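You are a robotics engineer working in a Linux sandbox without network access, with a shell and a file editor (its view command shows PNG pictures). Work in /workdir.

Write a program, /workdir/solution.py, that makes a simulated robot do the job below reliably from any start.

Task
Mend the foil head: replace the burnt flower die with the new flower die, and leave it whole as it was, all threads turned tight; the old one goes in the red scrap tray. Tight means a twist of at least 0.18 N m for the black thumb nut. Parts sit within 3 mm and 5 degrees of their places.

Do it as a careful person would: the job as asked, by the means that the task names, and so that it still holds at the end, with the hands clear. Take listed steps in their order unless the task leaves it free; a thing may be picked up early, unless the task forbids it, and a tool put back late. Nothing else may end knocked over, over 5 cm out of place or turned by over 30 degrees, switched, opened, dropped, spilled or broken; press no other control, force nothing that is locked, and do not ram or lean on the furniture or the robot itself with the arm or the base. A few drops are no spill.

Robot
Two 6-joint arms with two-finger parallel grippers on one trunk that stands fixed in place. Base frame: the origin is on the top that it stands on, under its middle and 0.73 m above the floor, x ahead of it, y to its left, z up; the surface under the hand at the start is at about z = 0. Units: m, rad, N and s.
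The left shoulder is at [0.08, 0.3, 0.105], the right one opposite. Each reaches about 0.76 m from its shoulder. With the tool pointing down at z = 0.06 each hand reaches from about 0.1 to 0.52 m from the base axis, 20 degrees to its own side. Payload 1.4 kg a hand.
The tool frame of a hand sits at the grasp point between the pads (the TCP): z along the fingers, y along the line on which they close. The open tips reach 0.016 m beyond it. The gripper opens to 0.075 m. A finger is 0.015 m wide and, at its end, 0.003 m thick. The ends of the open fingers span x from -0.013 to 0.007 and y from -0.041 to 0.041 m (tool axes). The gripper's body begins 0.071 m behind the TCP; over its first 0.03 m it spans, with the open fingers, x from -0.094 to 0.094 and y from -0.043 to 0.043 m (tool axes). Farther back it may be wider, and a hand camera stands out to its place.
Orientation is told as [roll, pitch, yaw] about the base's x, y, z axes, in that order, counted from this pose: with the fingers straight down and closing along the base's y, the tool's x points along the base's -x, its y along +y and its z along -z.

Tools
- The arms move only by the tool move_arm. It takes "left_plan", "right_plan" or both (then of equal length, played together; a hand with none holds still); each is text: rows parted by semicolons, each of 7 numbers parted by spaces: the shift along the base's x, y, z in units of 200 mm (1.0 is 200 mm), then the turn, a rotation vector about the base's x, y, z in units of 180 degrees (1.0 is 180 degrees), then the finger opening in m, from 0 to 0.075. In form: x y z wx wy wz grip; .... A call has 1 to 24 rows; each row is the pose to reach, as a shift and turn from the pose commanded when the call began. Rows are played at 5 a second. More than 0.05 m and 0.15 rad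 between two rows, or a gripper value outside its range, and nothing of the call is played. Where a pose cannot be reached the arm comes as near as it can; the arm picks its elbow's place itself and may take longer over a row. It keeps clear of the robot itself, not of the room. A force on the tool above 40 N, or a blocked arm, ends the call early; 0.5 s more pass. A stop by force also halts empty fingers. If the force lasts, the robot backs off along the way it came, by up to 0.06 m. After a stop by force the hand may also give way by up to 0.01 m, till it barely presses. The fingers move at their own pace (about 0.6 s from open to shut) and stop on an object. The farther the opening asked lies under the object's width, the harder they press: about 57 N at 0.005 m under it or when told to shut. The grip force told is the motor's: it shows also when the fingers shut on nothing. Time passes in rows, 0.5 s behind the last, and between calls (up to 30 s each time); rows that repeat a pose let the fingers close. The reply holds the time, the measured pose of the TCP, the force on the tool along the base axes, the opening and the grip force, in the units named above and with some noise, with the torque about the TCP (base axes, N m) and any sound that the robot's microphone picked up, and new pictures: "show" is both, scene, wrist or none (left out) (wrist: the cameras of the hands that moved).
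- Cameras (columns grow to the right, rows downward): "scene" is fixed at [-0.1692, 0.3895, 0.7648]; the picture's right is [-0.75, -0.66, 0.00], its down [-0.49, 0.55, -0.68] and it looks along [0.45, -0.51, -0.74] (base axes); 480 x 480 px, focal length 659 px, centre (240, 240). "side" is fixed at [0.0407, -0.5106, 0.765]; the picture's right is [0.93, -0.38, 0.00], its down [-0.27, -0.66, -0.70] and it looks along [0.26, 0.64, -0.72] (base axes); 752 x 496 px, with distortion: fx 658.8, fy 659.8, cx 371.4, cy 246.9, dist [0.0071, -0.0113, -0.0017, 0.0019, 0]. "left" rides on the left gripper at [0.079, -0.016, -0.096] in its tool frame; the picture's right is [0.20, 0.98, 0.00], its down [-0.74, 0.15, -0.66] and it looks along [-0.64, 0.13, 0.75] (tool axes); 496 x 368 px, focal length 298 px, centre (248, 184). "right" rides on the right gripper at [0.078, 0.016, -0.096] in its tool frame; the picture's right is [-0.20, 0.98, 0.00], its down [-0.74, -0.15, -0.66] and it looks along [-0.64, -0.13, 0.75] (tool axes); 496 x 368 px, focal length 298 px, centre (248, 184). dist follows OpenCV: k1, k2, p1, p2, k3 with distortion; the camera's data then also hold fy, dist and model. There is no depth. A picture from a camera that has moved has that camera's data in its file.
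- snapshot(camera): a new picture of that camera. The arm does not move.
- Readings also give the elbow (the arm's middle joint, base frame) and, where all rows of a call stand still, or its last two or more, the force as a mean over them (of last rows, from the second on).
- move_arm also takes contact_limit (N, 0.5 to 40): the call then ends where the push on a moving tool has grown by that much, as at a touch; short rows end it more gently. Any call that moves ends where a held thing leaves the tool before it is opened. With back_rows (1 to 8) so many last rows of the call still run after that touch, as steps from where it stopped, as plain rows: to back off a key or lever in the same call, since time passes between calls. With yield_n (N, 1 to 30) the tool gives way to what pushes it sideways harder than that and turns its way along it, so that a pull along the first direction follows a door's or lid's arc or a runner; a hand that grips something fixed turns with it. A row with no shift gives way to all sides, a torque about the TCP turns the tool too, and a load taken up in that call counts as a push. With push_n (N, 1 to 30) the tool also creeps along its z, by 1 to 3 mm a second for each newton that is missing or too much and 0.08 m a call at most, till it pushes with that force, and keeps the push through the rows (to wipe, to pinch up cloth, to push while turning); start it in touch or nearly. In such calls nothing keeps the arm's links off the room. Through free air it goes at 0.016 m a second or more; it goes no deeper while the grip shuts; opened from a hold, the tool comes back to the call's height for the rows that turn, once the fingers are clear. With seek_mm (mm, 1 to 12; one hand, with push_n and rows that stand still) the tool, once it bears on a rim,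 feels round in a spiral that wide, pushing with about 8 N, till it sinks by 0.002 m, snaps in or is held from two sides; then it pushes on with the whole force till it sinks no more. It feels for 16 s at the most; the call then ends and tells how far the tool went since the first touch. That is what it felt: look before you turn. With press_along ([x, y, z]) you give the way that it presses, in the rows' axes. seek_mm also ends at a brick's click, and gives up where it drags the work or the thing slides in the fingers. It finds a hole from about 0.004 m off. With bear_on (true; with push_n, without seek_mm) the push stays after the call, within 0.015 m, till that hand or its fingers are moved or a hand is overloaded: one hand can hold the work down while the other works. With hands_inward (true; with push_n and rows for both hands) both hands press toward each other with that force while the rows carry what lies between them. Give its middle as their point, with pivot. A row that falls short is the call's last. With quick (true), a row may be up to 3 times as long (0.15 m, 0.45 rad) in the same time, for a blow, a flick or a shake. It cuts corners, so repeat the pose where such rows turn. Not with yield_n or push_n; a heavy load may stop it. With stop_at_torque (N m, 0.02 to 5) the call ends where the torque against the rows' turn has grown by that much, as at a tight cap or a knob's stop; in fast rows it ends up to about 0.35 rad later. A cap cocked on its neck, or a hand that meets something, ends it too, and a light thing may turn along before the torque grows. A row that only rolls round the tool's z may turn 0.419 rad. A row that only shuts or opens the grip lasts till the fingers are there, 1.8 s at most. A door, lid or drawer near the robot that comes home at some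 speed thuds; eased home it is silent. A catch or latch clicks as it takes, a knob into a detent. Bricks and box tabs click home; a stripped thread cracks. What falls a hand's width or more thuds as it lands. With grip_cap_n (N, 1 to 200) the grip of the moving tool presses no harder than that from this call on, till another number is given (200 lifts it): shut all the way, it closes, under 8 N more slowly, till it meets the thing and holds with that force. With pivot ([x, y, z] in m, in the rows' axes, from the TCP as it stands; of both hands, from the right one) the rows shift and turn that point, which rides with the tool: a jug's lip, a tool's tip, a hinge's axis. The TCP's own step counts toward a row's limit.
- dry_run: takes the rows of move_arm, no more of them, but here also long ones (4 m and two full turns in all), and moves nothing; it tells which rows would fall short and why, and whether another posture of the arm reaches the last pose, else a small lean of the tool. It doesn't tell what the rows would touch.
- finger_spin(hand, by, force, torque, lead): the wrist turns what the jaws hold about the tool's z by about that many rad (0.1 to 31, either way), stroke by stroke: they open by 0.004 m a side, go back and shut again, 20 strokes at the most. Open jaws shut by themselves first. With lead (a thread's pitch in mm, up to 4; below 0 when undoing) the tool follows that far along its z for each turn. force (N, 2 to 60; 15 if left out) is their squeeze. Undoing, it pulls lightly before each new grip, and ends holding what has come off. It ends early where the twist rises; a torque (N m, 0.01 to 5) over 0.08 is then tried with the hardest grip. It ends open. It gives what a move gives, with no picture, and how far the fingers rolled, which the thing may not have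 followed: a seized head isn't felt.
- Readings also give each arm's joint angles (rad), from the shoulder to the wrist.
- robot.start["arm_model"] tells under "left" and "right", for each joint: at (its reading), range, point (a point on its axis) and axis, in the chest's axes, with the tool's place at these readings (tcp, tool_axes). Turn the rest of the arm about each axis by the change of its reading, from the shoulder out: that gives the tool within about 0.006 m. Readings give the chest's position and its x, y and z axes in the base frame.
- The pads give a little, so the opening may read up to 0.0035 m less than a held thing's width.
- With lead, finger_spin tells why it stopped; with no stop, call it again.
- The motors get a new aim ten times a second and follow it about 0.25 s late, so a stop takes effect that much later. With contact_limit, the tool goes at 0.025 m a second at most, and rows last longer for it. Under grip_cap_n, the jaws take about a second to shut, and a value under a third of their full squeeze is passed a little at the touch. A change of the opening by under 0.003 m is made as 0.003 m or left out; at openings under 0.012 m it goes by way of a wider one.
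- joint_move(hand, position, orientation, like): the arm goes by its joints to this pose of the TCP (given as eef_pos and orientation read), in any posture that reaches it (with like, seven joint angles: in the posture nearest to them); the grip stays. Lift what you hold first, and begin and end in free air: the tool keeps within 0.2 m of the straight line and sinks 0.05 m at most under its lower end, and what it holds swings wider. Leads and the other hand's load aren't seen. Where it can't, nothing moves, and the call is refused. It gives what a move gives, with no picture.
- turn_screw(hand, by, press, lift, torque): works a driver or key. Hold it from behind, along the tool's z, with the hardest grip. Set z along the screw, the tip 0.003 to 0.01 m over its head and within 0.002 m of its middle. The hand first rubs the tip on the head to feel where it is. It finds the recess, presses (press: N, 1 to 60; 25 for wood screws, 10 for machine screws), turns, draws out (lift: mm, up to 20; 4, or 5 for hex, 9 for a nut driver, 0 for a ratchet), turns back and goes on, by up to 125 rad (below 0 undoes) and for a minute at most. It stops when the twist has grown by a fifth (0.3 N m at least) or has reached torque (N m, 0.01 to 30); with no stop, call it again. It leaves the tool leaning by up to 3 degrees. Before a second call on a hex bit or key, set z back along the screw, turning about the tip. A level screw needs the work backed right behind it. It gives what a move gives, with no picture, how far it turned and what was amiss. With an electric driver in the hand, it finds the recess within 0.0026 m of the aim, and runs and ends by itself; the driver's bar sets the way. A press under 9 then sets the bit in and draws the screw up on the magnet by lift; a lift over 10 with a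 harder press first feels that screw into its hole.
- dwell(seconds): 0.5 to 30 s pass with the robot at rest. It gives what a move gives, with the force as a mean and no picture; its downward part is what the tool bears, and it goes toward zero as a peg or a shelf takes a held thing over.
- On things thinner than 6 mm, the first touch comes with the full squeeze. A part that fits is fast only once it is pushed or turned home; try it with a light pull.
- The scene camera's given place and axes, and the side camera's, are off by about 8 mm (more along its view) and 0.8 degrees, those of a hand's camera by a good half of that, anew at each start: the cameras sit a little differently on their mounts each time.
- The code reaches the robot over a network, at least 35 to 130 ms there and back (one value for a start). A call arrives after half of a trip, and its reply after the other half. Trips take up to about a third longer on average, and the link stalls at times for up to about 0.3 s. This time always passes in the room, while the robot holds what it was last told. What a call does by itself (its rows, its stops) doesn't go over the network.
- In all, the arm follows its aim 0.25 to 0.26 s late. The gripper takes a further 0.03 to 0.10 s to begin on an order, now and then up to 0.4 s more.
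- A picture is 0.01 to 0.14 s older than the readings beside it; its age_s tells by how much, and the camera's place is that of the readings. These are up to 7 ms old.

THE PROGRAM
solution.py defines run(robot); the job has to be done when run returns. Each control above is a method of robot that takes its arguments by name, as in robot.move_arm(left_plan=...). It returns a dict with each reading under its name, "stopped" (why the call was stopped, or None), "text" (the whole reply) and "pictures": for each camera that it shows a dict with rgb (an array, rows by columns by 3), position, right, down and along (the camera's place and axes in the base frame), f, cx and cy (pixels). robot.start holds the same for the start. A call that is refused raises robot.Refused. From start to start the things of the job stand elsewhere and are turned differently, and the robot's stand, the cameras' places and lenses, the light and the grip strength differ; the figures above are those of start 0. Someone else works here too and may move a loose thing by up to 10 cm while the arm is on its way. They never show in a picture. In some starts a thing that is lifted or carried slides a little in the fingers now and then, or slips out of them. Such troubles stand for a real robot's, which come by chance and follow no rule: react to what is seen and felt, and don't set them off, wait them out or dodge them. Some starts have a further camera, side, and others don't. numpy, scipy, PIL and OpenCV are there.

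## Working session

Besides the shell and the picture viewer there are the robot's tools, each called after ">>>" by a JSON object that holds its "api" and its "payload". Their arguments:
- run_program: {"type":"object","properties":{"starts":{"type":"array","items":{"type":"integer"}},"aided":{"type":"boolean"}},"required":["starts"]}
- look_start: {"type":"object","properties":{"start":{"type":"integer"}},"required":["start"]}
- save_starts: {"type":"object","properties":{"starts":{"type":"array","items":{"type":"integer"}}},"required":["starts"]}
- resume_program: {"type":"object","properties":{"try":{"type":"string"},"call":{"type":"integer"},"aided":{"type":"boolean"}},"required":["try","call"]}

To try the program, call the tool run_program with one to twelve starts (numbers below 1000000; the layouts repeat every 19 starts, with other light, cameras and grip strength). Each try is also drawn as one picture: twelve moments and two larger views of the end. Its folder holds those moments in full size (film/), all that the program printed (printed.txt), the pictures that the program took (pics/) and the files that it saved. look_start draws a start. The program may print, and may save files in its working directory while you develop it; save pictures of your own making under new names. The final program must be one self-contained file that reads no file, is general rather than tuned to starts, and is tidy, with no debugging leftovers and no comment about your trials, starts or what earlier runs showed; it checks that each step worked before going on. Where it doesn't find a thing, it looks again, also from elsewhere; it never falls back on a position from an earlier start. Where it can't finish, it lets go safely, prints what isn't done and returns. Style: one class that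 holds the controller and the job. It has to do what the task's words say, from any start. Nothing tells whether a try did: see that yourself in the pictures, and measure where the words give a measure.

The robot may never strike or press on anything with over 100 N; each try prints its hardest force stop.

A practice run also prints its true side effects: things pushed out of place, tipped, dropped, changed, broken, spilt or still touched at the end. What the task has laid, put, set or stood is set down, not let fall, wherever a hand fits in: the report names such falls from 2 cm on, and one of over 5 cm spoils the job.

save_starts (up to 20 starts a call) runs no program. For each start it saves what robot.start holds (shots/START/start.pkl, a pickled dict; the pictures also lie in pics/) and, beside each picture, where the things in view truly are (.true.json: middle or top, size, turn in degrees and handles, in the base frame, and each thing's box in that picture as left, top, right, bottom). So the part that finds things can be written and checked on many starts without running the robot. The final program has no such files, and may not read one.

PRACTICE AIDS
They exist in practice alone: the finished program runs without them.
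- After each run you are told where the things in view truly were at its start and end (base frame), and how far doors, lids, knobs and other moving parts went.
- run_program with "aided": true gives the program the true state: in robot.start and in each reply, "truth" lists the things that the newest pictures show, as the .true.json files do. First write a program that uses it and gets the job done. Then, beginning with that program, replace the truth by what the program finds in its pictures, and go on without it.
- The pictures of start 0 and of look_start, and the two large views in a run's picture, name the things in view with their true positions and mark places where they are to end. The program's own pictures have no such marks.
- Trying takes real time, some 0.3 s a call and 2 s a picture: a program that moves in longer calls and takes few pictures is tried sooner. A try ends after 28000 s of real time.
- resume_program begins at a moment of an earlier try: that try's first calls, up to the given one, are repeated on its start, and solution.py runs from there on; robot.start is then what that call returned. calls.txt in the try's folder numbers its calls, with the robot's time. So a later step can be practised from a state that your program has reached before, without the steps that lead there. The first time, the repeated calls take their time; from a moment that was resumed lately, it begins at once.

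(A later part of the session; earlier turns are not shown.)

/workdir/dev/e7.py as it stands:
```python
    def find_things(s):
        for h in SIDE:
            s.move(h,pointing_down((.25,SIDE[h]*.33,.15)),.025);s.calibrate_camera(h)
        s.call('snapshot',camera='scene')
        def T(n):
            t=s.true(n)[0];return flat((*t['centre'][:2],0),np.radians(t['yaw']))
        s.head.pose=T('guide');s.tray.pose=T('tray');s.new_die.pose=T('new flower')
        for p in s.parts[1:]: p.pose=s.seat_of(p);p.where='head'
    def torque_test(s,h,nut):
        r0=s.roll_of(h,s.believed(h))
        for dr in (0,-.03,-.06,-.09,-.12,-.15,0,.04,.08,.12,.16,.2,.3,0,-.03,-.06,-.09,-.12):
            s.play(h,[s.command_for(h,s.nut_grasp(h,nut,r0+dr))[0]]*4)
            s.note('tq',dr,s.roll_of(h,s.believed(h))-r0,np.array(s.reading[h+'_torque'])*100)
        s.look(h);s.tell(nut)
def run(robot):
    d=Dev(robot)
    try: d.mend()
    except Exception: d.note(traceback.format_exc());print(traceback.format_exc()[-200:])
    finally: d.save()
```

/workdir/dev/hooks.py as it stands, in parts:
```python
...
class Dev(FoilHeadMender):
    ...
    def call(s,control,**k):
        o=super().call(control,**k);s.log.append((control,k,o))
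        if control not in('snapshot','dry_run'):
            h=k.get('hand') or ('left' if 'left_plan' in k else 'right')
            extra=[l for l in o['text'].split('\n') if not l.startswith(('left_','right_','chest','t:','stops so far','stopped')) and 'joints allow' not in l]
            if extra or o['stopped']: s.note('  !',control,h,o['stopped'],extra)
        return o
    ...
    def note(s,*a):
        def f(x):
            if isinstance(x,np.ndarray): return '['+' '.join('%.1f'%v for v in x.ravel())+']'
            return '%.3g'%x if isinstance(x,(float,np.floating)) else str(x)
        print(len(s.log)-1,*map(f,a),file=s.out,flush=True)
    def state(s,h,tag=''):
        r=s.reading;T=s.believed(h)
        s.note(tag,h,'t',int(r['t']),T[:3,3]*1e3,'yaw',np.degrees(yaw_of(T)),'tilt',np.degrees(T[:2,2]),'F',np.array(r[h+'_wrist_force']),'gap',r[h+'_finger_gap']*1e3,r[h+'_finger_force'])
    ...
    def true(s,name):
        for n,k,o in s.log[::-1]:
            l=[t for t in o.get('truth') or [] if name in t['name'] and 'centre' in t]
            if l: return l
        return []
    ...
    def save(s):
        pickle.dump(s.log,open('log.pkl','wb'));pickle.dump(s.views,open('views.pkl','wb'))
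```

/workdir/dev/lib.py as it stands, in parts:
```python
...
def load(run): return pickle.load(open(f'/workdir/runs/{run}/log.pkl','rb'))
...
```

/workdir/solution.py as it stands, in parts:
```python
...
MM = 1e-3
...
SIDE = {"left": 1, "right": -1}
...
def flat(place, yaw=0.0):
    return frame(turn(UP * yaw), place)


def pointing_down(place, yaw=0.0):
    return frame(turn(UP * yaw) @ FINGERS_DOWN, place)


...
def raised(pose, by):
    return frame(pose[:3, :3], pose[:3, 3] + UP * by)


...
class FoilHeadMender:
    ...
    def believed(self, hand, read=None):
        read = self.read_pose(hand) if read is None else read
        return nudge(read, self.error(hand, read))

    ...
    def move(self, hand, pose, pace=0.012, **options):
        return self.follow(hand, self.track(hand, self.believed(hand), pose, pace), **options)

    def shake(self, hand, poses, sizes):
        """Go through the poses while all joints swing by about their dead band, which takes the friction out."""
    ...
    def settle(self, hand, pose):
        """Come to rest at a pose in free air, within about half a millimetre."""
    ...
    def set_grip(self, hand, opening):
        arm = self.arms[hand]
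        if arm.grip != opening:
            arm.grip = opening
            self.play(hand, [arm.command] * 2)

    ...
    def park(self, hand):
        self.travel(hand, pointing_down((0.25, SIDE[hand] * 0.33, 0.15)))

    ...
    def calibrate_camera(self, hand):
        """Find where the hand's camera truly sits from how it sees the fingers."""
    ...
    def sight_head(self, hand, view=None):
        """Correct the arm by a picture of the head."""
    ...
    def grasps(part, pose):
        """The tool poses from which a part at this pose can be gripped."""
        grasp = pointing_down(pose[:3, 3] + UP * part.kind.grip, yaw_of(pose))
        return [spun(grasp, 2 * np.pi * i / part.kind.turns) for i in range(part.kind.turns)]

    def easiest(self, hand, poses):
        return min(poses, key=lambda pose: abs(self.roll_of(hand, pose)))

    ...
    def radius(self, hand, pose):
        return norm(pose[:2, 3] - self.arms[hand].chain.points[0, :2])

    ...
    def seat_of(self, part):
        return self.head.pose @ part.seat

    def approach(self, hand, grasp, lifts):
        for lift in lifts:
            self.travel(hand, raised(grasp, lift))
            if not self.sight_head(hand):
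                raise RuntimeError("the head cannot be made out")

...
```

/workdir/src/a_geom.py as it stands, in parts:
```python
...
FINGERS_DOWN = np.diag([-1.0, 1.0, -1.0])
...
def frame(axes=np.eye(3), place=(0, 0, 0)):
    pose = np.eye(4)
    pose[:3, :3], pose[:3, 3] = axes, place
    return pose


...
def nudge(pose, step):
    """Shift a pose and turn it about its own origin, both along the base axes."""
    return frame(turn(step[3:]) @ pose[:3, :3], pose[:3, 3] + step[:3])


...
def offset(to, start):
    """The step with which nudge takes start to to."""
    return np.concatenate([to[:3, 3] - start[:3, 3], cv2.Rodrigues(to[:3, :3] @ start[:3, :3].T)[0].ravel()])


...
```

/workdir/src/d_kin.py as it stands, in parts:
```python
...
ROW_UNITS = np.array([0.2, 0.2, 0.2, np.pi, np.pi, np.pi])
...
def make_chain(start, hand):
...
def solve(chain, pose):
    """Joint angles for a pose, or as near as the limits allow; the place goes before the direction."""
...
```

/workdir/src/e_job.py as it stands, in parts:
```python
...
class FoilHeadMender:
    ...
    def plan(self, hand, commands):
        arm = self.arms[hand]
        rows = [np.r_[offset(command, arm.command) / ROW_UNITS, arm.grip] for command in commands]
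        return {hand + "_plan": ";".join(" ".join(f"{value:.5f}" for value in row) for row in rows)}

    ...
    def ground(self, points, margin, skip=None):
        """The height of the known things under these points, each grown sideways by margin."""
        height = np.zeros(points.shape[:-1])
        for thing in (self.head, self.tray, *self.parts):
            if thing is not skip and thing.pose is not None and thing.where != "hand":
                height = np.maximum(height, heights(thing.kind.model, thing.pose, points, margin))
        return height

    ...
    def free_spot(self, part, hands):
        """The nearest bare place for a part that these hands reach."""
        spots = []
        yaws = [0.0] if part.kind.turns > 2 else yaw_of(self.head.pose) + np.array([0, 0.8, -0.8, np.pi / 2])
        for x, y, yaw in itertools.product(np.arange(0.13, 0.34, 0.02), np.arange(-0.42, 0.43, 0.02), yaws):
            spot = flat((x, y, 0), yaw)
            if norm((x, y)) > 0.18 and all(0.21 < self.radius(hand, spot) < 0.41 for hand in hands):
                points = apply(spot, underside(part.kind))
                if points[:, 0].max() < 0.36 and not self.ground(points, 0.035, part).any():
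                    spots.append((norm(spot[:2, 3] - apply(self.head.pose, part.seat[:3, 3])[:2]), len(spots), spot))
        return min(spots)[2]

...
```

```bash
cd /workdir; cut -c1-150 runs/009_start2/notes.txt | grep -v "closed thumb" | awk '!/back/ || NR%4==0' | head -90
```

```text
2 mount left 0.979 [-1.7 6.5 9.7]
4 mount right 0.944 [-14.1 2.8 5.0]
8 travel right [310.0 -16.0 100.0] top 150 miss [-0.5 -0.1 -1.1 -0.6 0.3 0.1]
9 head right 0.762 443 [4.4 -3.2 0.8 1.4 0.2 4.1]
10 travel right [310.0 -16.0 100.0] top 102 miss [1.7 0.7 5.6 0.9 -0.9 0.6]
11 head right 0.781 301 [-0.9 -1.4 -1.5 -0.3 -0.2 0.1]
12 travel right [310.0 -16.0 100.0] top 101 miss [0.5 -0.7 -2.1 -0.4 0.3 -0.7]
13 head right 0.714 485 [-0.9 1.4 0.3 0.1 0.2 0.4]
14 travel right [310.0 -16.0 100.0] top 102 miss [2.4 1.6 5.0 0.6 -0.9 -0.6]
15 head right 0.704 807 [-2.3 -0.5 0.0 0.4 -0.3 0.3]
17 settle right [-0.0 0.3 1.5 0.1 -0.1 -0.0]
23 back right t 45 [307.6 -16.4 63.3] yaw -32.7 tilt [-0.6 -0.3] F [0.5 1.8 -0.6] gap 44.8 0
47 back right t 104 [308.0 -16.1 64.9] yaw -32.5 tilt [-0.8 -0.6] F [0.5 1.6 -0.5] gap 44.5 0.1
71 back right t 164 [306.8 -16.4 66.6] yaw -32.7 tilt [-0.7 -0.5] F [0.2 -0.4 -0.5] gap 44.8 0.2
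86 pull 0.503 [-4.4 -5.6 -2.5]
90 back right t 211 [307.2 -15.4 68.5] yaw -32.8 tilt [-0.5 -0.4] F [0.8 1.8 -0.6] gap 44.5 0
93 pull 0.395 [-2.8 -5.9 -3.2]
99 pull 12.1 [0.8 0.7 -0.6]
100 lifted right t 237 [310.8 -13.9 91.0] yaw 125 tilt [-0.5 0.0] F [-1.1 -2.0 -1.3] gap 24.3 51.3
101 hold thumb nut 0.903 31 [3.4 -0.2 0.3 -0.1 2.7 0.0] [-0.0 -0.2 17.8]
102 travel right [209.4 -20.6 29.8] top 94.2 miss [2.6 2.0 5.2 1.2 -1.2 0.1]
103 down thumb nut [-2.3 -1.0 1.4 -0.4 0.5 -0.2] [1.5 -0.4 4.2]
107 part thumb nut 0.874 75 [-0.3 -0.3 0.7 -1.2 3.0 6.1]
109 travel right [310.0 -144.0 100.0] top 100 miss [-0.1 -1.0 -1.2 -0.2 0.4 -0.2]
110 head right 0.735 947 [-2.0 1.2 -0.3 -0.5 -0.1 -0.2]
111 travel right [310.0 -144.0 100.0] top 101 miss [1.6 0.4 1.5 0.6 -0.6 0.8]
112 head right 0.723 739 [-0.2 -0.8 0.9 -0.5 0.7 -0.0]
113 travel right [310.0 -144.0 100.0] top 100 miss [1.0 -2.0 -0.8 -0.4 -0.1 -0.6]
114 head right 0.741 942 [-0.7 1.2 0.3 -0.2 -0.1 0.1]
115 travel right [310.0 -144.0 100.0] top 101 miss [3.4 -1.2 1.5 0.2 -0.5 -0.6]
116 head right 0.783 362 [-1.6 0.4 -0.3 -0.1 -0.4 0.3]
118 settle right [2.5 -0.5 1.3 -0.0 -0.1 -0.1]
119 settle right [-1.1 -0.6 -0.7 -0.1 0.1 0.0]
120 settle right [0.1 0.5 1.0 0.0 -0.3 0.1]
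126 back right t 295 [308.1 -143.1 66.5] yaw -49.5 tilt [-0.4 0.0] F [0.4 0.4 0.0] gap 45.6 0.1
148 back right t 353 [307.9 -142.2 68.7] yaw -49.2 tilt [-0.2 -0.1] F [0.0 -0.9 -0.8] gap 44.8 0
167 back right t 409 [308.0 -142.9 71.2] yaw -49.5 tilt [0.0 0.1] F [-0.4 -0.6 0.0] gap 44.5 0.1
180 pull 0.627 [-2.9 -4.4 -11.9]
183 back right t 453 [307.5 -143.0 73.2] yaw -48.7 tilt [-0.2 0.0] F [2.9 -0.2 0.5] gap 44.8 0.1
187 pull 0.826 [-4.0 -4.2 -12.3]
193 pull 12.8 [0.6 0.0 -1.1]
194 lifted right t 478 [314.2 -144.2 97.9] yaw 112 tilt [-0.6 -0.8] F [0.3 0.3 -0.8] gap 24.3 53.5
195 hold thumb nut 0.921 34 [0.2 -0.2 0.7 -0.1 3.0 0.0] [-2.0 -0.2 22.7]
197 travel right [306.8 -239.8 34.5] top 99.6 miss [3.0 -1.7 -1.7 -0.4 -0.4 0.1]
198 down thumb nut [-0.5 1.0 0.8 0.6 -0.2 0.0] [-1.3 -0.1 3.3]
202 part thumb nut 0.925 75 [0.2 0.0 -0.0 0.0 -1.3 -2.1]
204 travel right [310.0 -80.0 102.0] top 102 miss [-0.7 -2.2 -3.1 -0.9 -0.2 0.4]
205 head right 0.731 642 [-0.3 -0.0 -0.5 0.3 -0.5 -0.2]
206 travel right [310.0 -80.0 87.0] top 105 miss [2.4 1.5 -2.5 0.3 -1.2 -0.2]
207 head right 0.712 602 [-0.5 -0.8 -0.1 0.1 -0.2 -0.1]
209 settle right [1.1 -0.5 0.6 0.1 -0.8 0.0]
210 settle right [-0.5 0.0 0.0 -0.0 0.2 -0.2]
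211 head right 0.707 592 [-0.7 0.4 -0.2 0.1 -0.4 0.1]
212 closed foil guide 51.7 [-1.4 -0.5 0.2 -0.1 0.4 -0.0]
213 lifted right t 515 [309.4 -79.3 85.2] yaw 90.3 tilt [-0.2 -0.3] F [0.6 1.3 -3.0] gap 51.7 54.1
214 hold foil guide 0.797 224 [0.1 0.2 -0.3 -0.3 -0.0 0.1] [0.3 0.2 17.6]
216 travel right [270.2 -320.3 29.6] top 94 miss [3.5 -0.8 -0.8 0.6 -0.8 0.4]
217 down foil guide [-1.9 1.5 0.6 -0.3 0.6 0.1] [2.7 -0.6 4.9]
221 part foil guide 0.733 267 [-1.4 -0.2 0.7 0.4 0.1 -0.1]
  File "solution.py", line 1026, in run
    try: d.mend()
         ~~~~~~^^
  File "solution.py", line 946, in mend
    spot = self.free_spot(part, [hand])
  File "solution.py", line 804, in free_spot
    return min(spots)[2]
           ~~~^^^^^^^
ValueError: min() iterable argument is empty
```

```bash
cd /workdir && python3 - <<'E'
s=open('src/e_job.py').read()
s=s.replace("np.arange(0.13, 0.34, 0.02), np.arange(-0.42, 0.43, 0.02)","np.arange(0.13, 0.4, 0.02), np.arange(-0.42, 0.43, 0.02)")
s=s.replace("points[:, 0].max() < 0.36 and not self.ground(points, 0.035, part).any()","points[:, 0].max() < 0.41 and not self.ground(points, 0.025, part).any()")
open('src/e_job.py','w').write(s)
s=open('dev/e7.py').read()
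s=s.replace("        s.call('snapshot',camera='scene')\n","""        s.call('snapshot',camera='scene')
        s.dry()
""").replace("    def torque_test","""    def dry(s):
        h='right';res={}
        for z in (.02,.08):
          for roll in (-1.5,-.75,0,.75,1.5):
            for az in (0,1.2):
              ps=[pointing_down((.06+r*np.cos(az),-.3+r*np.sin(az),z),az+roll) for r in np.arange(.26,.09,-.02)]
              o=s.call('dry_run',**s.plan(h,ps));res[z,roll,az]=o
        pickle.dump(res,open('dry.pkl','wb'))
    def torque_test""")
open('dev/e7.py','w').write(s)
E
cat src/[a-e]_*.py dev/hooks.py dev/e7.py > solution.py
```

```text
(no output)
```

>>> {"api": "run_program", "payload": {"starts": [2], "aided": true}}

```text
start 2: the program ran to its end; ended at 520 s after 246 calls; force stops 0; side effects: dh frame is still touched; picture: runs/010_start2/film.png
truly, at the start (base frame, m): new flower die middle [0.174, -0.173, 0.016], turned -73.0 degrees; black die frame middle [0.31, -0.08, 0.029], turned -90.0 degrees; silver foil guide middle [0.31, -0.08, 0.04], turned -90.0 degrees; black thumb nut middle [0.31, -0.016, 0.055], turned -90.0 degrees; black thumb nut middle [0.31, -0.144, 0.055], turned -90.0 degrees; burnt flower die middle [0.31, -0.08, 0.032], turned -90.0 degrees; scrap top [0.167, 0.102, 0.004], turned -86.0 degrees; foil head leaflet middle [0.545, -0.065, 0.133], turned -91.0 degrees; red scrap tray middle [0.167, 0.102, 0.015], turned -86.0 degrees; white mouth seal middle [0.35, -0.645, 0.006], turned 90.0 degrees; orange shoulder ring middle [0.255, -0.665, 0.007], turned 90.0 degrees
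truly, at the end (base frame, m): new flower die middle [0.174, -0.173, 0.016], turned -73.0 degrees; black die frame middle [0.31, -0.08, 0.029], turned -90.0 degrees; silver foil guide middle [0.31, -0.08, 0.04], turned -90.0 degrees; black thumb nut middle [0.232, -0.021, 0.011], turned -103.0 degrees; black thumb nut middle [0.391, -0.139, 0.011], turned -64.0 degrees; burnt flower die middle [0.31, -0.08, 0.032], turned -90.0 degrees; scrap top [0.167, 0.102, 0.004], turned -86.0 degrees; foil head leaflet middle [0.545, -0.065, 0.133], turned -91.0 degrees; red scrap tray middle [0.167, 0.102, 0.015], turned -86.0 degrees
_on(hand, part)
    ~~~~~~~~~~~~~^^^^^^^^^^^^
  File "solution.py", line 747, in close_on
    raise RuntimeError(f"the fingers missed the {part.name}")
RuntimeError: the fingers missed the foil guide
```

```bash
cd /workdir; cut -c1-150 runs/010_start2/notes.txt | grep -v "^ " | tail -14; python3 - <<'E'
import pickle,re
r=pickle.load(open('runs/010_start2/dry.pkl','rb'))
k=list(r)[4];print(k,r[k])
for k,o in r.items(): print(k,re.findall(r'row \d+[^;)]*',o['text'])[:2])
E
python3 dev/mont.py runs/010_start2 $(grep " head right" runs/010_start2/notes.txt | tail -3 | cut -d' ' -f1 | paste -sd,) 3
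```

```text
230 hold thumb nut 0.872 34 [0.3 -0.0 0.7 -0.1 3.1 0.0] [-1.5 -0.0 21.9]
232 travel right [387.6 -141.3 33.8] top 98.7 miss [1.1 -0.4 -0.8 -0.3 -0.4 0.0]
233 down thumb nut [0.5 0.8 1.0 0.6 -0.4 0.0] [-0.8 1.0 1.2]
237 part thumb nut 0.919 74 [0.9 -0.2 -1.0 0.9 -1.2 0.9]
239 travel right [310.0 -80.0 102.0] top 102 miss [1.1 -0.9 3.8 0.1 -1.0 0.3]
240 head right 0.727 651 [0.4 0.1 -1.0 0.5 -0.1 -0.2]
241 travel right [310.0 -80.0 87.0] top 97.8 miss [3.1 2.1 2.8 0.6 -1.4 -0.2]
242 head right 0.714 604 [-0.5 -0.3 -0.1 0.2 -0.2 0.0]
244 settle right [0.2 -0.0 0.9 0.2 -0.5 -0.2]
245 head right 0.686 601 [-0.0 -0.6 -0.1 0.1 -0.3 -0.0]
246 closed foil guide 57.4 [-0.0 -0.1 0.0 0.1 0.1 -0.1]
246 Traceback (most recent call last):
RuntimeError: the fingers missed the foil guide

(0.02, 0, 0) {'stopped': None, 'text': "right hand would fall short: row 6, 7, 8, 9 (row 6: the arm would meet the robot's body; short by 0.004 m and 0.0 rad; no clear posture reaches the last pose from here; it does with the tool turned by [-0.367, 0.367, 0.0] rad about the base axes)", 'right hand would fall short': "row 6, 7, 8, 9 (row 6: the arm would meet the robot's body; short by 0.004 m and 0.0 rad; no clear posture reaches the last pose from here; it does with the tool turned by [-0.367, 0.367, 0.0] rad about the base axes)", 'truth': [{'name': 'new flower die', 'centre': [0.174, -0.173, 0.016], 'size': [0.042, 0.042, 0.032], 'yaw': -73.0, 'tilt': 0, 'foot_top_z': [0.0, 0.032]}, {'name': 'black die frame', 'centre': [0.31, -0.08, 0.029], 'size': [0.164, 0.058, 0.01], 'yaw': -90.0, 'tilt': 0, 'foot_top_z': [0.024, 0.034]}, {'name': 'silver foil guide', 'centre': [0.31, -0.08, 0.04], 'size': [0.156, 0.052, 0.012], 'yaw': -90.0, 'tilt': 0, 'foot_top_z': [0.034, 0.046]}, {'name': 'black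 thumb nut', 'centre': [0.31, -0.016, 0.055], 'size': [0.026, 0.026, 0.022], 'yaw': -90.0, 'tilt': 0, 'foot_top_z': [0.044, 0.066]}, {'name': 'black thumb nut', 'centre': [0.31, -0.144, 0.055], 'size': [0.026, 0.026, 0.022], 'yaw': -90.0, 'tilt': 0, 'foot_top_z': [0.044, 0.066]}, {'name': 'burnt flower die', 'centre': [0.31, -0.08, 0.032], 'size': [0.042, 0.042, 0.032], 'yaw': -90.0, 'tilt': 0, 'foot_top_z': [0.016, 0.048]}, {'name': 'scrap', 'top': [0.167, 0.102, 0.004], 'size': [0.114, 0.094], 'yaw': -86.0}, {'name': 'red scrap tray', 'centre': [0.167, 0.102, 0.015], 'size': [0.12, 0.1, 0.03], 'yaw': -86.0, 'tilt': 0, 'foot_top_z': [0.0, 0.03]}, {'name': 'white mouth seal', 'centre': [0.35, -0.645, 0.006], 'size': [0.038, 0.038, 0.011], 'yaw': 90.0, 'tilt': 0, 'foot_top_z': [0.0, 0.011]}, {'name': 'orange shoulder ring', 'centre': [0.255, -0.665, 0.007], 'size': [0.051, 0.051, 0.013], 'yaw': 90.0, 'tilt': 0, 'foot_top_z': [0.0, 0.013]}, {'name': 'foil head leaflet', 'centre': [0.545, -0.065, 0.133], 'size': [0.42, 0.193, 0.265], 'yaw': -91.0, 'tilt': 0, 'foot_top_z': [0.0, 0.265]}, {'name': 'silvered glass liner', 'centre': [0.365, -0.74, 0.078], 'size': [0.047, 0.047, 0.151], 'yaw': 90.0, 'tilt': 0, 'foot_top_z': [0.002, 0.153]}, {'name': 'black liner cushion', 'centre': [0.255, -0.755, 0.01], 'size': [0.04, 0.04, 0.019], 'yaw': 90.0, 'tilt': 0, 'foot_top_z': [0.0, 0.019]}], 'pictures': {}}
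(0.02, -1.5, 0) ["row 8, 9 (row 8: the arm would meet the robot's body"]
(0.02, -1.5, 1.2) ["row 7, 8, 9 (row 7: the arm would meet the robot's body"]
(0.02, -0.75, 0) []
(0.02, -0.75, 1.2) []
(0.02, 0, 0) ["row 6, 7, 8, 9 (row 6: the arm would meet the robot's body"]
(0.02, 0, 1.2) ["row 6, 7, 8, 9 (row 6: the arm would meet the robot's body"]
(0.02, 0.75, 0) ["row 8, 9 (row 8: the arm would meet the robot's body"]
(0.02, 0.75, 1.2) ["row 7, 8, 9 (row 7: the arm would meet the robot's body"]
(0.02, 1.5, 0) ["row 8, 9 (row 8: the arm would meet the robot's body"]
(0.02, 1.5, 1.2) ["row 7, 8, 9 (row 7: the arm would meet the robot's body"]
(0.08, -1.5, 0) ["row 9 (row 9: the arm would meet the robot's body"]
(0.08, -1.5, 1.2) ["row 9 (row 9: the arm would meet the robot's body"]
(0.08, -0.75, 0) []
(0.08, -0.75, 1.2) []
(0.08, 0, 0) ["row 8, 9 (row 8: the arm would meet the robot's body"]
(0.08, 0, 1.2) ["row 8, 9 (row 8: the arm would meet the robot's body"]
(0.08, 0.75, 0) []
(0.08, 0.75, 1.2) []
(0.08, 1.5, 0) ["row 9 (row 9: the arm would meet the robot's body"]
(0.08, 1.5, 1.2) ["row 9 (row 9: the arm would meet the robot's body"]
```

View /tmp/m.png

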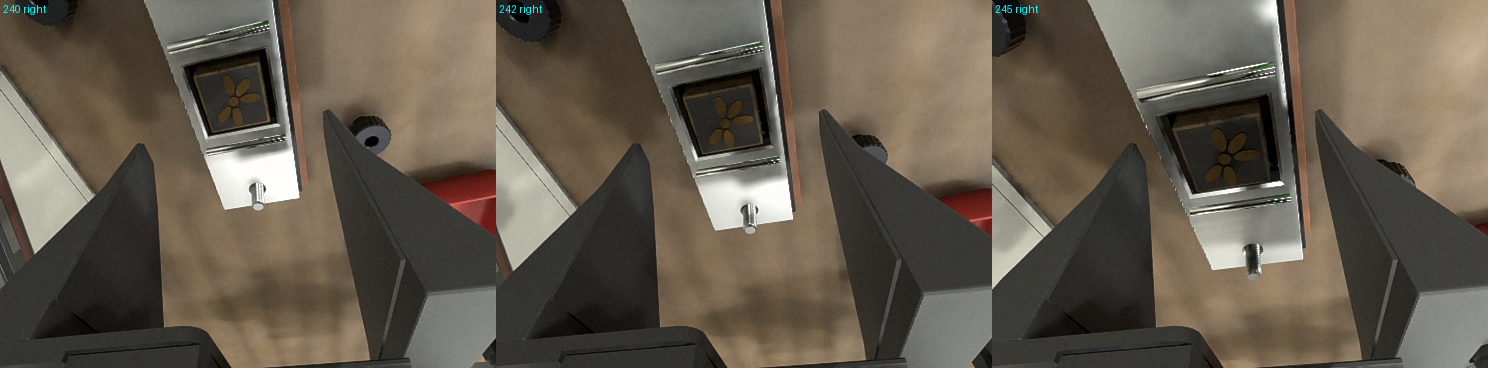

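```bash
cd /workdir && cat > dev/e8.py <<'E'
    def find_things(s):
        for h in SIDE:
            s.move(h,pointing_down((.25,SIDE[h]*.33,.15)),.025);s.calibrate_camera(h)
        s.call('snapshot',camera='scene')
        def T(n):
            t=s.true(n)[0];return flat((*t['centre'][:2],0),np.radians(t['yaw']))
        s.head.pose=T('guide')
        for p in s.parts[1:]: p.pose=s.seat_of(p);p.where='head'
    def mend(s):
        s.find_things()
        for h in SIDE:
            if s.radius(h,s.head.pose)>.42: continue
            g=s.easiest(h,s.grasps(s.guide,s.guide.pose))
            s.set_grip(h,.075)
            s.approach(h,g,(.05,.035));s.move(h,raised(g,.01));s.settle(h,raised(g,.004));s.sight_head(h)
            s.move(h,raised(g,.02));s.set_grip(h,.046);s.settle(h,raised(g,.014));s.sight_head(h)
            s.shake(h,[raised(g,z*MM) for z in (13,12,11,10,9,8,7,6,5,4,3,2)],np.full(12,1.1))
            z=s.believed(h)[2,3]/MM-44;s.state(h,'TOUCH %.1f'%z);s.sight_head(h);s.state(h,'TOUCH2 %.1f'%(s.believed(h)[2,3]/MM-44))
            s.move(h,raised(g,.05));s.set_grip(h,.075);s.park(h)
def run(robot):
    d=Dev(robot)
    try: d.mend()
    except Exception: d.note(traceback.format_exc());print(traceback.format_exc()[-200:])
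    finally: d.save()
E
cat src/[a-e]_*.py dev/hooks.py dev/e8.py > solution.py
```

```text
(no output)
```

>>> {"api": "run_program", "payload": {"starts": [2,0,10,16], "aided": true}}

```text
start 2: the program ran to its end; ended at 44 s after 23 calls; force stops 0; side effects: none; picture: runs/011_start2/film.png
truly, at the start (base frame, m): new flower die middle [0.174, -0.173, 0.016], turned -73.0 degrees; black die frame middle [0.31, -0.08, 0.029], turned -90.0 degrees; silver foil guide middle [0.31, -0.08, 0.04], turned -90.0 degrees; black thumb nut middle [0.31, -0.016, 0.055], turned -90.0 degrees; black thumb nut middle [0.31, -0.144, 0.055], turned -90.0 degrees; burnt flower die middle [0.31, -0.08, 0.032], turned -90.0 degrees; scrap top [0.167, 0.102, 0.004], turned -86.0 degrees; foil head leaflet middle [0.545, -0.065, 0.133], turned -91.0 degrees; red scrap tray middle [0.167, 0.102, 0.015], turned -86.0 degrees; white mouth seal middle [0.35, -0.645, 0.006], turned 90.0 degrees; orange shoulder ring middle [0.255, -0.665, 0.007], turned 90.0 degrees
truly, at the end (base frame, m): new flower die middle [0.174, -0.173, 0.016], turned -73.0 degrees; black die frame middle [0.31, -0.08, 0.029], turned -90.0 degrees; silver foil guide middle [0.31, -0.08, 0.04], turned -90.0 degrees; black thumb nut middle [0.31, -0.016, 0.055], turned -90.0 degrees; black thumb nut middle [0.31, -0.144, 0.055], turned -90.0 degrees; burnt flower die middle [0.31, -0.08, 0.032], turned -90.0 degrees; scrap top [0.167, 0.102, 0.004], turned -86.0 degrees; red scrap tray middle [0.167, 0.102, 0.015], turned -86.0 degrees; white mouth seal middle [0.35, -0.645, 0.006], turned 90.0 degrees; orange shoulder ring middle [0.255, -0.665, 0.007], turned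 90.0 degrees; foil head leaflet middle [0.545, -0.065, 0.133], turned -91.0 degrees; silvered glass liner middle [0.365, -0.74, 0.078], turned 90.0 degrees

start 0: the program ran to its end; ended at 101 s after 48 calls; force stops 0; side effects: none; picture: runs/011_start0/film.png
truly, at the start (base frame, m): new flower die middle [0.29, -0.158, 0.016], turned -148.0 degrees; black die frame middle [0.31, 0.02, 0.029], turned -90.0 degrees; silver foil guide middle [0.31, 0.02, 0.04], turned -90.0 degrees; black thumb nut middle [0.31, 0.084, 0.055], turned -90.0 degrees; black thumb nut middle [0.31, -0.044, 0.055], turned -90.0 degrees; burnt flower die middle [0.31, 0.02, 0.032], turned -90.0 degrees; scrap top [0.27, 0.242, 0.004], turned -113.0 degrees; red scrap tray middle [0.27, 0.242, 0.015], turned -113.0 degrees; foil head leaflet middle [0.531, 0.109, 0.133], turned -82.0 degrees; white mouth seal middle [0.35, -0.545, 0.006], turned 90.0 degrees; black liner cushion middle [0.255, -0.655, 0.01], turned 90.0 degrees
truly, at the end (base frame, m): new flower die middle [0.29, -0.158, 0.016], turned -148.0 degrees; black die frame middle [0.31, 0.02, 0.029], turned -90.0 degrees; silver foil guide middle [0.31, 0.02, 0.04], turned -90.0 degrees; black thumb nut middle [0.31, 0.084, 0.055], turned -90.0 degrees; black thumb nut middle [0.31, -0.044, 0.055], turned -90.0 degrees; burnt flower die middle [0.31, 0.02, 0.032], turned -90.0 degrees; scrap top [0.27, 0.242, 0.004], turned -113.0 degrees; red scrap tray middle [0.27, 0.242, 0.015], turned -113.0 degrees; orange shoulder ring middle [0.255, -0.565, 0.007], turned 90.0 degrees; white mouth seal middle [0.35, -0.545, 0.006], turned 90.0 degrees; silvered glass liner middle [0.365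, -0.64, 0.078], turned 90.0 degrees; foil head leaflet middle [0.531, 0.109, 0.133], turned -82.0 degrees; black liner cushion middle [0.255, -0.655, 0.01], turned 90.0 degrees

start 10: the program ran to its end; ended at 97 s after 47 calls; force stops 0; side effects: none; picture: runs/011_start10/film.png
truly, at the start (base frame, m): new flower die middle [0.208, -0.187, 0.016], turned 3.0 degrees; black die frame middle [0.26, 0.02, 0.029], turned -90.0 degrees; silver foil guide middle [0.26, 0.02, 0.04], turned -90.0 degrees; black thumb nut middle [0.26, 0.084, 0.055], turned -90.0 degrees; black thumb nut middle [0.26, -0.044, 0.055], turned -90.0 degrees; burnt flower die middle [0.26, 0.02, 0.032], turned -90.0 degrees; scrap top [0.253, 0.255, 0.004], turned -74.0 degrees; red scrap tray middle [0.253, 0.255, 0.015], turned -74.0 degrees; foil head leaflet middle [0.562, 0.152, 0.133], turned -92.0 degrees; white mouth seal middle [0.3, -0.545, 0.006], turned 90.0 degrees; orange shoulder ring middle [0.205, -0.565, 0.007], turned 90.0 degrees; silvered glass liner middle [0.315, -0.64, 0.078], turned 90.0 degrees; black liner cushion middle [0.205, -0.655, 0.01], turned 90.0 degrees
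truly, at the end (base frame, m): new flower die middle [0.208, -0.187, 0.016], turned 3.0 degrees; black die frame middle [0.26, 0.02, 0.029], turned -90.0 degrees; silver foil guide middle [0.26, 0.02, 0.04], turned -90.0 degrees; black thumb nut middle [0.26, 0.084, 0.055], turned -90.0 degrees; black thumb nut middle [0.26, -0.044, 0.055], turned -90.0 degrees; burnt flower die middle [0.26, 0.02, 0.032], turned -90.0 degrees; scrap top [0.253, 0.255, 0.004], turned -74.0 degrees; red scrap tray middle [0.253, 0.255, 0.015], turned -74.0 degrees; white mouth seal middle [0.3, -0.545, 0.006], turned 90.0 degrees; orange shoulder ring middle [0.205, -0.565, 0.007], turned 90.0 degrees; silvered glass liner middle [0.315, -0.64, 0.078], turned 90.0 degrees; foil head leaflet middle [0.562, 0.152, 0.133], turned -92.0 degrees; black liner cushion middle [0.205, -0.655, 0.01], turned 90.0 degrees

start 16: the program ran to its end; ended at 100 s after 48 calls; force stops 0; side effects: none; picture: runs/011_start16/film.png
truly, at the start (base frame, m): new flower die middle [0.216, -0.17, 0.016], turned -11.0 degrees; black die frame middle [0.26, 0.02, 0.029], turned -90.0 degrees; silver foil guide middle [0.26, 0.02, 0.04], turned -90.0 degrees; black thumb nut middle [0.26, 0.084, 0.055], turned -90.0 degrees; black thumb nut middle [0.26, -0.044, 0.055], turned -90.0 degrees; burnt flower die middle [0.26, 0.02, 0.032], turned -90.0 degrees; scrap top [0.162, -0.027, 0.004], turned 91.0 degrees; foil head leaflet middle [0.51, 0.099, 0.133], turned -101.0 degrees; white mouth seal middle [0.3, -0.545, 0.006], turned 90.0 degrees; orange shoulder ring middle [0.205, -0.565, 0.007], turned 90.0 degrees; silvered glass liner middle [0.315, -0.64, 0.078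], turned 90.0 degrees; red scrap tray middle [0.162, -0.027, 0.015], turned 91.0 degrees; black liner cushion middle [0.205, -0.655, 0.01], turned 90.0 degrees
truly, at the end (base frame, m): new flower die middle [0.216, -0.17, 0.016], turned -11.0 degrees; black die frame middle [0.26, 0.02, 0.029], turned -90.0 degrees; silver foil guide middle [0.26, 0.02, 0.04], turned -90.0 degrees; black thumb nut middle [0.26, 0.084, 0.055], turned -90.0 degrees; black thumb nut middle [0.26, -0.044, 0.055], turned -90.0 degrees; burnt flower die middle [0.26, 0.02, 0.032], turned -90.0 degrees; scrap top [0.162, -0.027, 0.004], turned 91.0 degrees; white mouth seal middle [0.3, -0.545, 0.006], turned 90.0 degrees; orange shoulder ring middle [0.205, -0.565, 0.007], turned 90.0 degrees; silvered glass liner middle [0.315, -0.64, 0.078], turned 90.0 degrees; red scrap tray middle [0.162, -0.027, 0.015], turned 91.0 degrees; foil head leaflet middle [0.51, 0.099, 0.133], turned -101.0 degrees; black liner cushion middle [0.205, -0.655, 0.01], turned 90.0 degrees
```

```bash
cd /workdir; grep -hE "TOUCH|mount|Error" runs/011_*/notes.txt | cut -c1-140
```

```text
2 mount left 0.966 [-1.6 0.0 -7.3]
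4 mount right 0.997 [3.6 4.4 -3.5]
20 TOUCH 17.4 left t 37 [310.3 20.0 61.4] yaw -90.5 tilt [0.4 -0.7] F [1.0 -1.1 3.5] gap 46 0.5
21 TOUCH2 17.4 left t 37 [310.3 20.1 61.4] yaw -90.5 tilt [0.4 -0.6] F [1.0 -1.1 3.5] gap 46 0.5
43 TOUCH 17.2 right t 91 [309.6 19.7 61.2] yaw 90.2 tilt [0.5 0.7] F [0.5 2.3 3.8] gap 46 0.1
44 TOUCH2 17.3 right t 91 [309.5 19.6 61.3] yaw 90.2 tilt [0.6 0.6] F [0.5 2.3 3.8] gap 46 0.1
2 mount left 0.957 [-10.9 2.3 4.0]
4 mount right 0.989 [5.8 -2.0 6.1]
22 TOUCH 17.7 left t 44 [259.8 18.9 61.7] yaw -90.4 tilt [0.1 -0.4] F [0.9 0.3 1.9] gap 46.1 0.1
23 TOUCH2 17.8 left t 44 [259.9 19.1 61.8] yaw -90.4 tilt [0.1 -0.4] F [0.9 0.3 1.9] gap 46.1 0.1
42 TOUCH 18.0 right t 86 [260.3 21.0 62.0] yaw 90.1 tilt [0.2 0.6] F [1.4 3.1 3.5] gap 46.1 0.1
43 TOUCH2 18.0 right t 86 [260.4 20.9 62.0] yaw 90.1 tilt [0.3 0.6] F [1.4 3.1 3.5] gap 46.1 0.1
2 mount left 0.959 [-3.5 -2.3 8.8]
4 mount right 0.992 [0.1 -3.7 2.4]
22 TOUCH 17.3 left t 44 [259.7 20.4 61.3] yaw -90.3 tilt [0.1 -0.3] F [0.5 -1.2 3.3] gap 46.1 0
23 TOUCH2 17.4 left t 44 [259.7 20.5 61.4] yaw -90.3 tilt [0.1 -0.3] F [0.5 -1.2 3.3] gap 46.1 0
43 TOUCH 17.7 right t 89 [259.9 19.3 61.7] yaw 89.9 tilt [-0.0 0.2] F [1.5 3.5 4.2] gap 46.1 0.3
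44 TOUCH2 17.8 right t 89 [259.6 19.3 61.8] yaw 90 tilt [-0.0 0.2] F [1.5 3.5 4.2] gap 46.1 0.3
2 mount left 0.98 [-1.6 6.5 9.8]
4 mount right 0.947 [-14.1 2.8 4.9]
19 TOUCH 17.5 right t 35 [310.8 -79.8 61.5] yaw 90.2 tilt [0.5 0.7] F [0.5 1.4 3.8] gap 46 0
20 TOUCH2 17.5 right t 35 [310.7 -79.8 61.5] yaw 90.2 tilt [0.5 0.7] F [0.5 1.4 3.8] gap 46 0
```

```bash
cd /workdir && grep -hE "settle" runs/011_*/notes.txt runs/010*/notes.txt | cut -c1-100; python3 - <<'E'
import pickle,numpy as np
np.set_printoptions(precision=1,suppress=True)
log=pickle.load(open('runs/011_start0/log.pkl','rb'))
print(log[6][2]['text'])
E
```

```text
12 settle left [1.5 -0.9 3.9 -0.5 -0.4 -0.2]
13 settle left [-0.4 -0.2 -0.6 0.1 0.0 0.3]
17 settle left [-0.2 0.3 -0.5 -0.0 -0.2 -0.1]
32 settle right [1.1 0.2 2.1 0.4 -0.3 0.1]
33 settle right [-0.6 2.1 3.8 0.4 -0.1 -0.2]
34 settle right [-0.3 -2.2 -2.7 -0.4 0.1 -0.0]
38 settle right [0.5 0.5 1.1 0.1 -0.2 0.1]
39 settle right [0.4 0.8 -0.5 0.3 -0.0 0.0]
40 settle right [-0.9 -1.6 -0.7 -0.3 0.1 0.0]
12 settle left [1.2 -1.6 3.8 -0.6 -0.4 -0.1]
13 settle left [-0.6 0.8 -1.5 0.3 0.1 0.1]
14 settle left [0.5 -0.2 -0.5 -0.1 0.1 0.1]
18 settle left [-0.7 -0.9 1.7 -0.3 -0.3 0.1]
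19 settle left [-0.2 -0.2 0.6 0.2 0.0 -0.2]
34 settle right [1.3 0.7 3.3 0.4 -0.1 -0.1]
35 settle right [-0.2 0.0 -0.9 0.1 -0.0 0.0]
39 settle right [-0.4 0.3 1.2 -0.0 0.0 -0.1]
12 settle left [1.1 -2.1 3.5 -0.7 -0.4 0.1]
13 settle left [0.5 -0.2 0.7 -0.0 -0.1 0.0]
17 settle left [-1.3 2.5 -0.7 0.1 0.3 0.1]
18 settle left [-0.2 -1.8 0.1 0.1 -0.1 -0.1]
19 settle left [0.3 1.1 0.1 0.0 0.1 -0.1]
34 settle right [0.4 0.7 3.6 0.5 -0.3 0.1]
35 settle right [0.8 0.6 0.7 0.2 -0.1 -0.1]
36 settle right [-0.5 -0.4 -1.4 -0.2 0.2 -0.0]
40 settle right [-0.7 -0.1 -0.4 -0.0 -0.1 0.2]
11 settle right [1.5 0.5 2.7 0.3 -0.5 -0.0]
12 settle right [-0.2 0.4 0.0 0.2 -0.1 -0.0]
16 settle right [-0.2 0.1 0.8 0.0 0.1 0.0]
37 settle right [0.4 0.5 1.8 0.2 -0.1 -0.2]
38 settle right [0.7 0.7 1.4 0.3 -0.3 0.3]
39 settle right [-0.5 -0.5 -1.5 -0.3 0.2 -0.1]
144 settle right [0.1 -0.7 -0.7 0.0 -0.2 -0.1]
244 settle right [0.2 -0.0 0.9 0.2 -0.5 -0.2]
t: 10.9
left_eef_pos: [0.3082, 0.0316, 0.1023]
left_orientation: [0.024, -0.037, -1.496]
left_wrist_force: [-4.1, 5.2, -2.4]
left_torque: [-0.07, 0.05, 0.03]
left_finger_gap: 0.075
left_finger_force: 0.0
left_joint angles: [0.892, 0.464, 0.0, 1.335, 1.299, 1.569, -0.604]
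left_elbow: [0.147, 0.192, 0.341]
right_eef_pos: [0.2511, -0.3265, 0.1446]
right_orientation: [-0.005, -0.037, -0.003]
right_wrist_force: [0.2, 0.8, 0.1]
right_torque: [-0.01, 0.02, -0.01]
right_finger_gap: 0.075
right_finger_force: 0.0
right_joint angles: [-0.112, -0.166, 0.0, 1.894, 1.377, 1.573, -0.11]
right_elbow: [0.037, -0.2971, 0.3651]
left joints allow a turn about the tool's z of: [1.396, -2.793]
chest position: [-0.0001, -0.0001, 0.1051]
chest axes: [[1.0, 0.0, 0.0], [0.0, 1.0, 0.0], [0.0, 0.0, 1.0]]
```

```bash
cd /workdir && cat > /tmp/t.py <<'E'
exec(open('/workdir/dev/lib.py').read())
np.set_printoptions(precision=0,suppress=True,linewidth=200)
def readp(r,h): return frame(Rotation.from_euler("xyz", r[h+"_orientation"]).as_matrix()@FINGERS_DOWN,r[h+"_eef_pos"])
def an(run,h,upto=999):
    log=load(run);ch=make_chain(log[0][2],h);c=readp(log[0][2],h);print(run,h,c[:3,3]*1e3)
    q0=solve(ch,c).joints
    for i,(n,k,o) in enumerate(log[:upto]):
        if n!='move_arm' or h+'_plan' not in k: continue
        rows=np.array([[float(x) for x in r.split()] for r in k[h+'_plan'].split(';')])
        c=nudge(c,rows[-1,:6]*ROW_UNITS);r=readp(o,h);p=solve(ch,r)
        e=np.linalg.solve(p.jacobian,offset(c,r))*1e3
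        tau=p.jacobian.T@np.r_[o[h+'_wrist_force'],o[h+'_torque']]
        if len(rows)==17 or upto<999: print(i,len(rows),'e',e,'dq',(p.joints-q0)*1e3,'tau*100',tau*100)
        q0=p.joints
an('011_start0','right');an('011_start0','left');an('011_start16','left');an('008_start2','right',40)
E
python3 /tmp/t.py
```

```text
011_start0 right [ 398. -295.  122.]
32 17 e [-2. -6.  1. -3. -0. -3.] dq [  1.  11.  18. -25.  -2.   6.] tau*100 [-34.  42.  13. -14.  14.  -3.]
33 17 e [  1.  -7. -14.   6.  -2.   3.] dq [ -4.  -5.  15. -11.   2.  -9.] tau*100 [-25. -22. -38. -24.  12.  -4.]
34 17 e [-0. -8. -1.  1.  0.  2.] dq [  4.   0. -28.  15.  -4.   7.] tau*100 [ -5. -24. -67. -55.   3.  -5.]
38 17 e [-0. -7. -6.  3.  2.  1.] dq [ -0.   0.  27. -20.  -2.   0.] tau*100 [-16.  41.  82.  61.  -2.   5.]
39 17 e [-1. -8. -3. -3. -1. -0.] dq [ 1.  1. -8.  9.  4. -0.] tau*100 [-23.  95. 133.  78.   3.   8.]
40 17 e [ -0. -10.   3.  -2.   1.  -0.] dq [-1.  1. -3. -8. -4. -1.] tau*100 [18. 44. 27. -1. -8.  2.]
011_start0 left [398. 293. 115.]
12 17 e [-1. -8. -5.  2.  0. -5.] dq [ -3.   9.  31. -35.  -2.   4.] tau*100 [10. 44. 33.  2. -3.  3.]
13 17 e [-1. -6. -5.  1.  0.  1.] dq [ -2.  -9.  -6.   3.  -0. -11.] tau*100 [ 16.  53.  66.  29. -10.   3.]
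17 17 e [ 0. -9.  1. -5.  3. -0.] dq [ -1.   4.  25. -17.  -4.  -2.] tau*100 [22. 18. 19.  8. -6.  1.]
011_start16 left [399. 294. 108.]
12 17 e [ 1. -6. -6. -1.  1.  2.] dq [  1.   9.  25. -29.   0.  -4.] tau*100 [  7.   8. -11. -15.  -2.   2.]
13 17 e [ 0. -6. -9.  0.  3.  2.] dq [ 1. -6. -3. -3. -0.  2.] tau*100 [-19.  17.  -5. -17.   6.  -2.]
17 17 e [ -2. -12.   3.  -2.  -1.   3.] dq [  1.   0.  22. -15.   5.   0.] tau*100 [-20.  42.   3. -28.   7. -11.]
18 17 e [ 2. -7. -5.  0.  2.  5.] dq [ -6. -12.  21.  -4.  -6.  -2.] tau*100 [ 28.  25.  27.   8. -16.   4.]
19 17 e [ -0. -10.  -1.   0.   1.   1.] dq [  6.   8. -11.   2.   4.   6.] tau*100 [-9. 19. 21.  7.  6. -3.]
008_start2 right [ 399. -293.  122.]
1 4 e [ -8. -12.  16. -18.  12. -15.] dq [  -2. -499.  537.  -74.    5.   -3.] tau*100 [   3.  -54. -108.  -34.  -18.   10.]
3 2 e [ -6. -11.   8.  -9.  12. -11.] dq [-1. -1.  8. -9. -0. -3.] tau*100 [  -7.  -20. -133.  -88.   -3.    5.]
4 24 e [  9.  16. -20.  14.  19.  19.] dq [  703.   125.   -10.  -118.    13. -1449.] tau*100 [-36.  74. 188. 105.  -5.  11.]
5 12 e [-1. -2. -3. -0. -2. -2.] dq [ -1. -10.  11.  -6.   0. -11.] tau*100 [-22. -24. -52. -24.  23.  -7.]
7 18 e [ 1. -0. -5.  3.  1. -1.] dq [ -2.  25.  58. -78.  -6.  69.] tau*100 [ -5.  -3. -12.  -8.   4.  -1.]
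9 12 e [ -7.  17. -21.  14.   3.  42.] dq [-139.  141. -175.   25.    0. 1410.] tau*100 [ 22.  68. 172.  96.  -8.  -2.]
11 12 e [ -8. -19.  12. -15.   9.  45.] dq [-142. -127.  168.   -3.    4. 1459.] tau*100 [  38.  -44. -191. -131.  -40.   21.]
13 18 e [-2. -2. -6. -0. -2. -3.] dq [-12.   4.  67. -85.  11.  46.] tau*100 [ 9. -0. 33. 30. -3. -6.]
14 2 e [-2. -3. -4.  2. -2. -2.] dq [ 0.  1. -1. -2. -0. -2.] tau*100 [ 11. -29.  22.  28.  -9.  -6.]
15 24 e [  0. -18.  17. -14.   2. -58.] dq [  293.    23.   -32.    19.   -14. -2853.] tau*100 [  33.  -89. -126. -102.    3.    4.]
16 2 e [  1. -15.  13. -13.   3. -12.] dq [ -1.  -3.   3.  -1.  -1. -46.] tau*100 [  17.  -44. -139.  -85.   -0.   -8.]
17 24 e [ -5. -21.  13. -16.  10.  45.] dq [-292.   -7.   15.   -8.    1. 2850.] tau*100 [  -1.  -51. -174. -107.  -18.   19.]
18 1 e [ -5. -20.   9.  -9.  11.  19.] dq [-0. -1.  1. -5. -0. 27.] tau*100 [  -6.  -14. -149. -114.   -6.   14.]
19 2 e [ -6. -19.   9. -12.   8.  12.] dq [ 1. -2.  0.  3.  2.  7.] tau*100 [  -3.   -9. -145.  -98.   -8.   12.]
20 24 e [  4. -19.  14. -13.  -6. -52.] dq [  288.    12.   -20.    12.     6. -2845.] tau*100 [  38. -101. -183. -113.   17.   -6.]
21 2 e [  2. -18.  14. -15.  -5. -14.] dq [  2.  -1.   1.   2.  -1. -38.] tau*100 [  23.  -49. -162. -101.    1.  -12.]
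22 24 e [-12. -17.   9. -15.   3.  39.] dq [-285.  -13.   19.  -11.    1. 2855.] tau*100 [  27.  -21. -156. -120.  -30.   18.]
23 1 e [-10. -18.   8. -10.   4.  13.] dq [-1.  0. -1. -2. -0. 27.] tau*100 [  13.  -32. -154. -108.  -21.   12.]
24 2 e [-10. -18.   8. -12.   3.  11.] dq [-0.  1. -0.  2.  0.  2.] tau*100 [  11.  -16. -105.  -82.   -2.    6.]
25 24 e [  3. -18.  14. -14.  -8. -51.] dq [  285.    12.   -20.    13.     3. -2846.] tau*100 [   7.  -68. -185. -123.   29.   -8.]
26 2 e [  3. -16.  10. -15.  -9. -31.] dq [  0.  -2.   4.   1.   2. -20.] tau*100 [-11.   2.   9.   3.   4.  -4.]
27 24 e [ -7. -22.  16. -16.   0.  43.] dq [-288.   -6.    9.  -10.   -1. 2833.] tau*100 [  14.  -58. -197. -130.  -24.   19.]
28 1 e [ -6. -23.  13. -14.  -1.  16.] dq [-1.  1.  1. -0.  1. 27.] tau*100 [  27.  -54. -167. -101.  -26.   12.]
29 2 e [ -7. -20.   9. -12.  -2.   9.] dq [ 0. -3.  4. -1.  1.  7.] tau*100 [ -13.  -14. -152. -112.    1.   16.]
30 24 e [  1. -19.  14. -11.  -3. -60.] dq [  291.    11.   -19.    10.    -7. -2839.] tau*100 [  16.  -80. -137. -114.   12.    2.]
31 2 e [  0. -18.  12. -13.  -3. -13.] dq [ -0.  -1.   2.   2.  -0. -47.] tau*100 [   4.  -42. -167. -111.    9.  -11.]
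32 24 e [ -6. -23.  13. -14.   6.  47.] dq [-292.   -8.   14.  -10.   -0. 2848.] tau*100 [   6.  -68. -205. -123.  -25.   17.]
33 1 e [ -6. -22.  12. -13.   6.  17.] dq [ 1. -1. -1.  2.  0. 31.] tau*100 [  -9.  -59. -190. -120.  -13.   15.]
34 2 e [ -5. -22.  11. -14.   6.  14.] dq [-0. -0.  1.  1.  0.  3.] tau*100 [  37.  -50. -165. -114.  -25.   11.]
35 24 e [  4. -19.  14. -13.  -2. -55.] dq [  288.    10.   -18.    11.     0. -2839.] tau*100 [  21. -101. -162. -103.   25.   -3.]
36 2 e [  3. -19.  14. -15.  -2. -22.] dq [  1.  -0.   0.   2.  -0. -33.] tau*100 [  -7.  -33. -130.  -83.   11.   -9.]
37 24 e [-11. -18.  10. -14.   4.  43.] dq [-284.  -14.   18.  -13.    2. 2843.] tau*100 [  17.  -40. -172. -117.  -24.   19.]
38 1 e [ -9. -18.   9. -10.   6.  12.] dq [-2. -0. -0. -1. -1. 31.] tau*100 [  1.  -6. -70. -55.  -3.   3.]
39 2 e [ -8. -17.   7. -10.   6.  11.] dq [-0. -1.  1. -0.  0.  1.] tau*100 [  16.  -17. -107.  -84.  -10.    7.]
```

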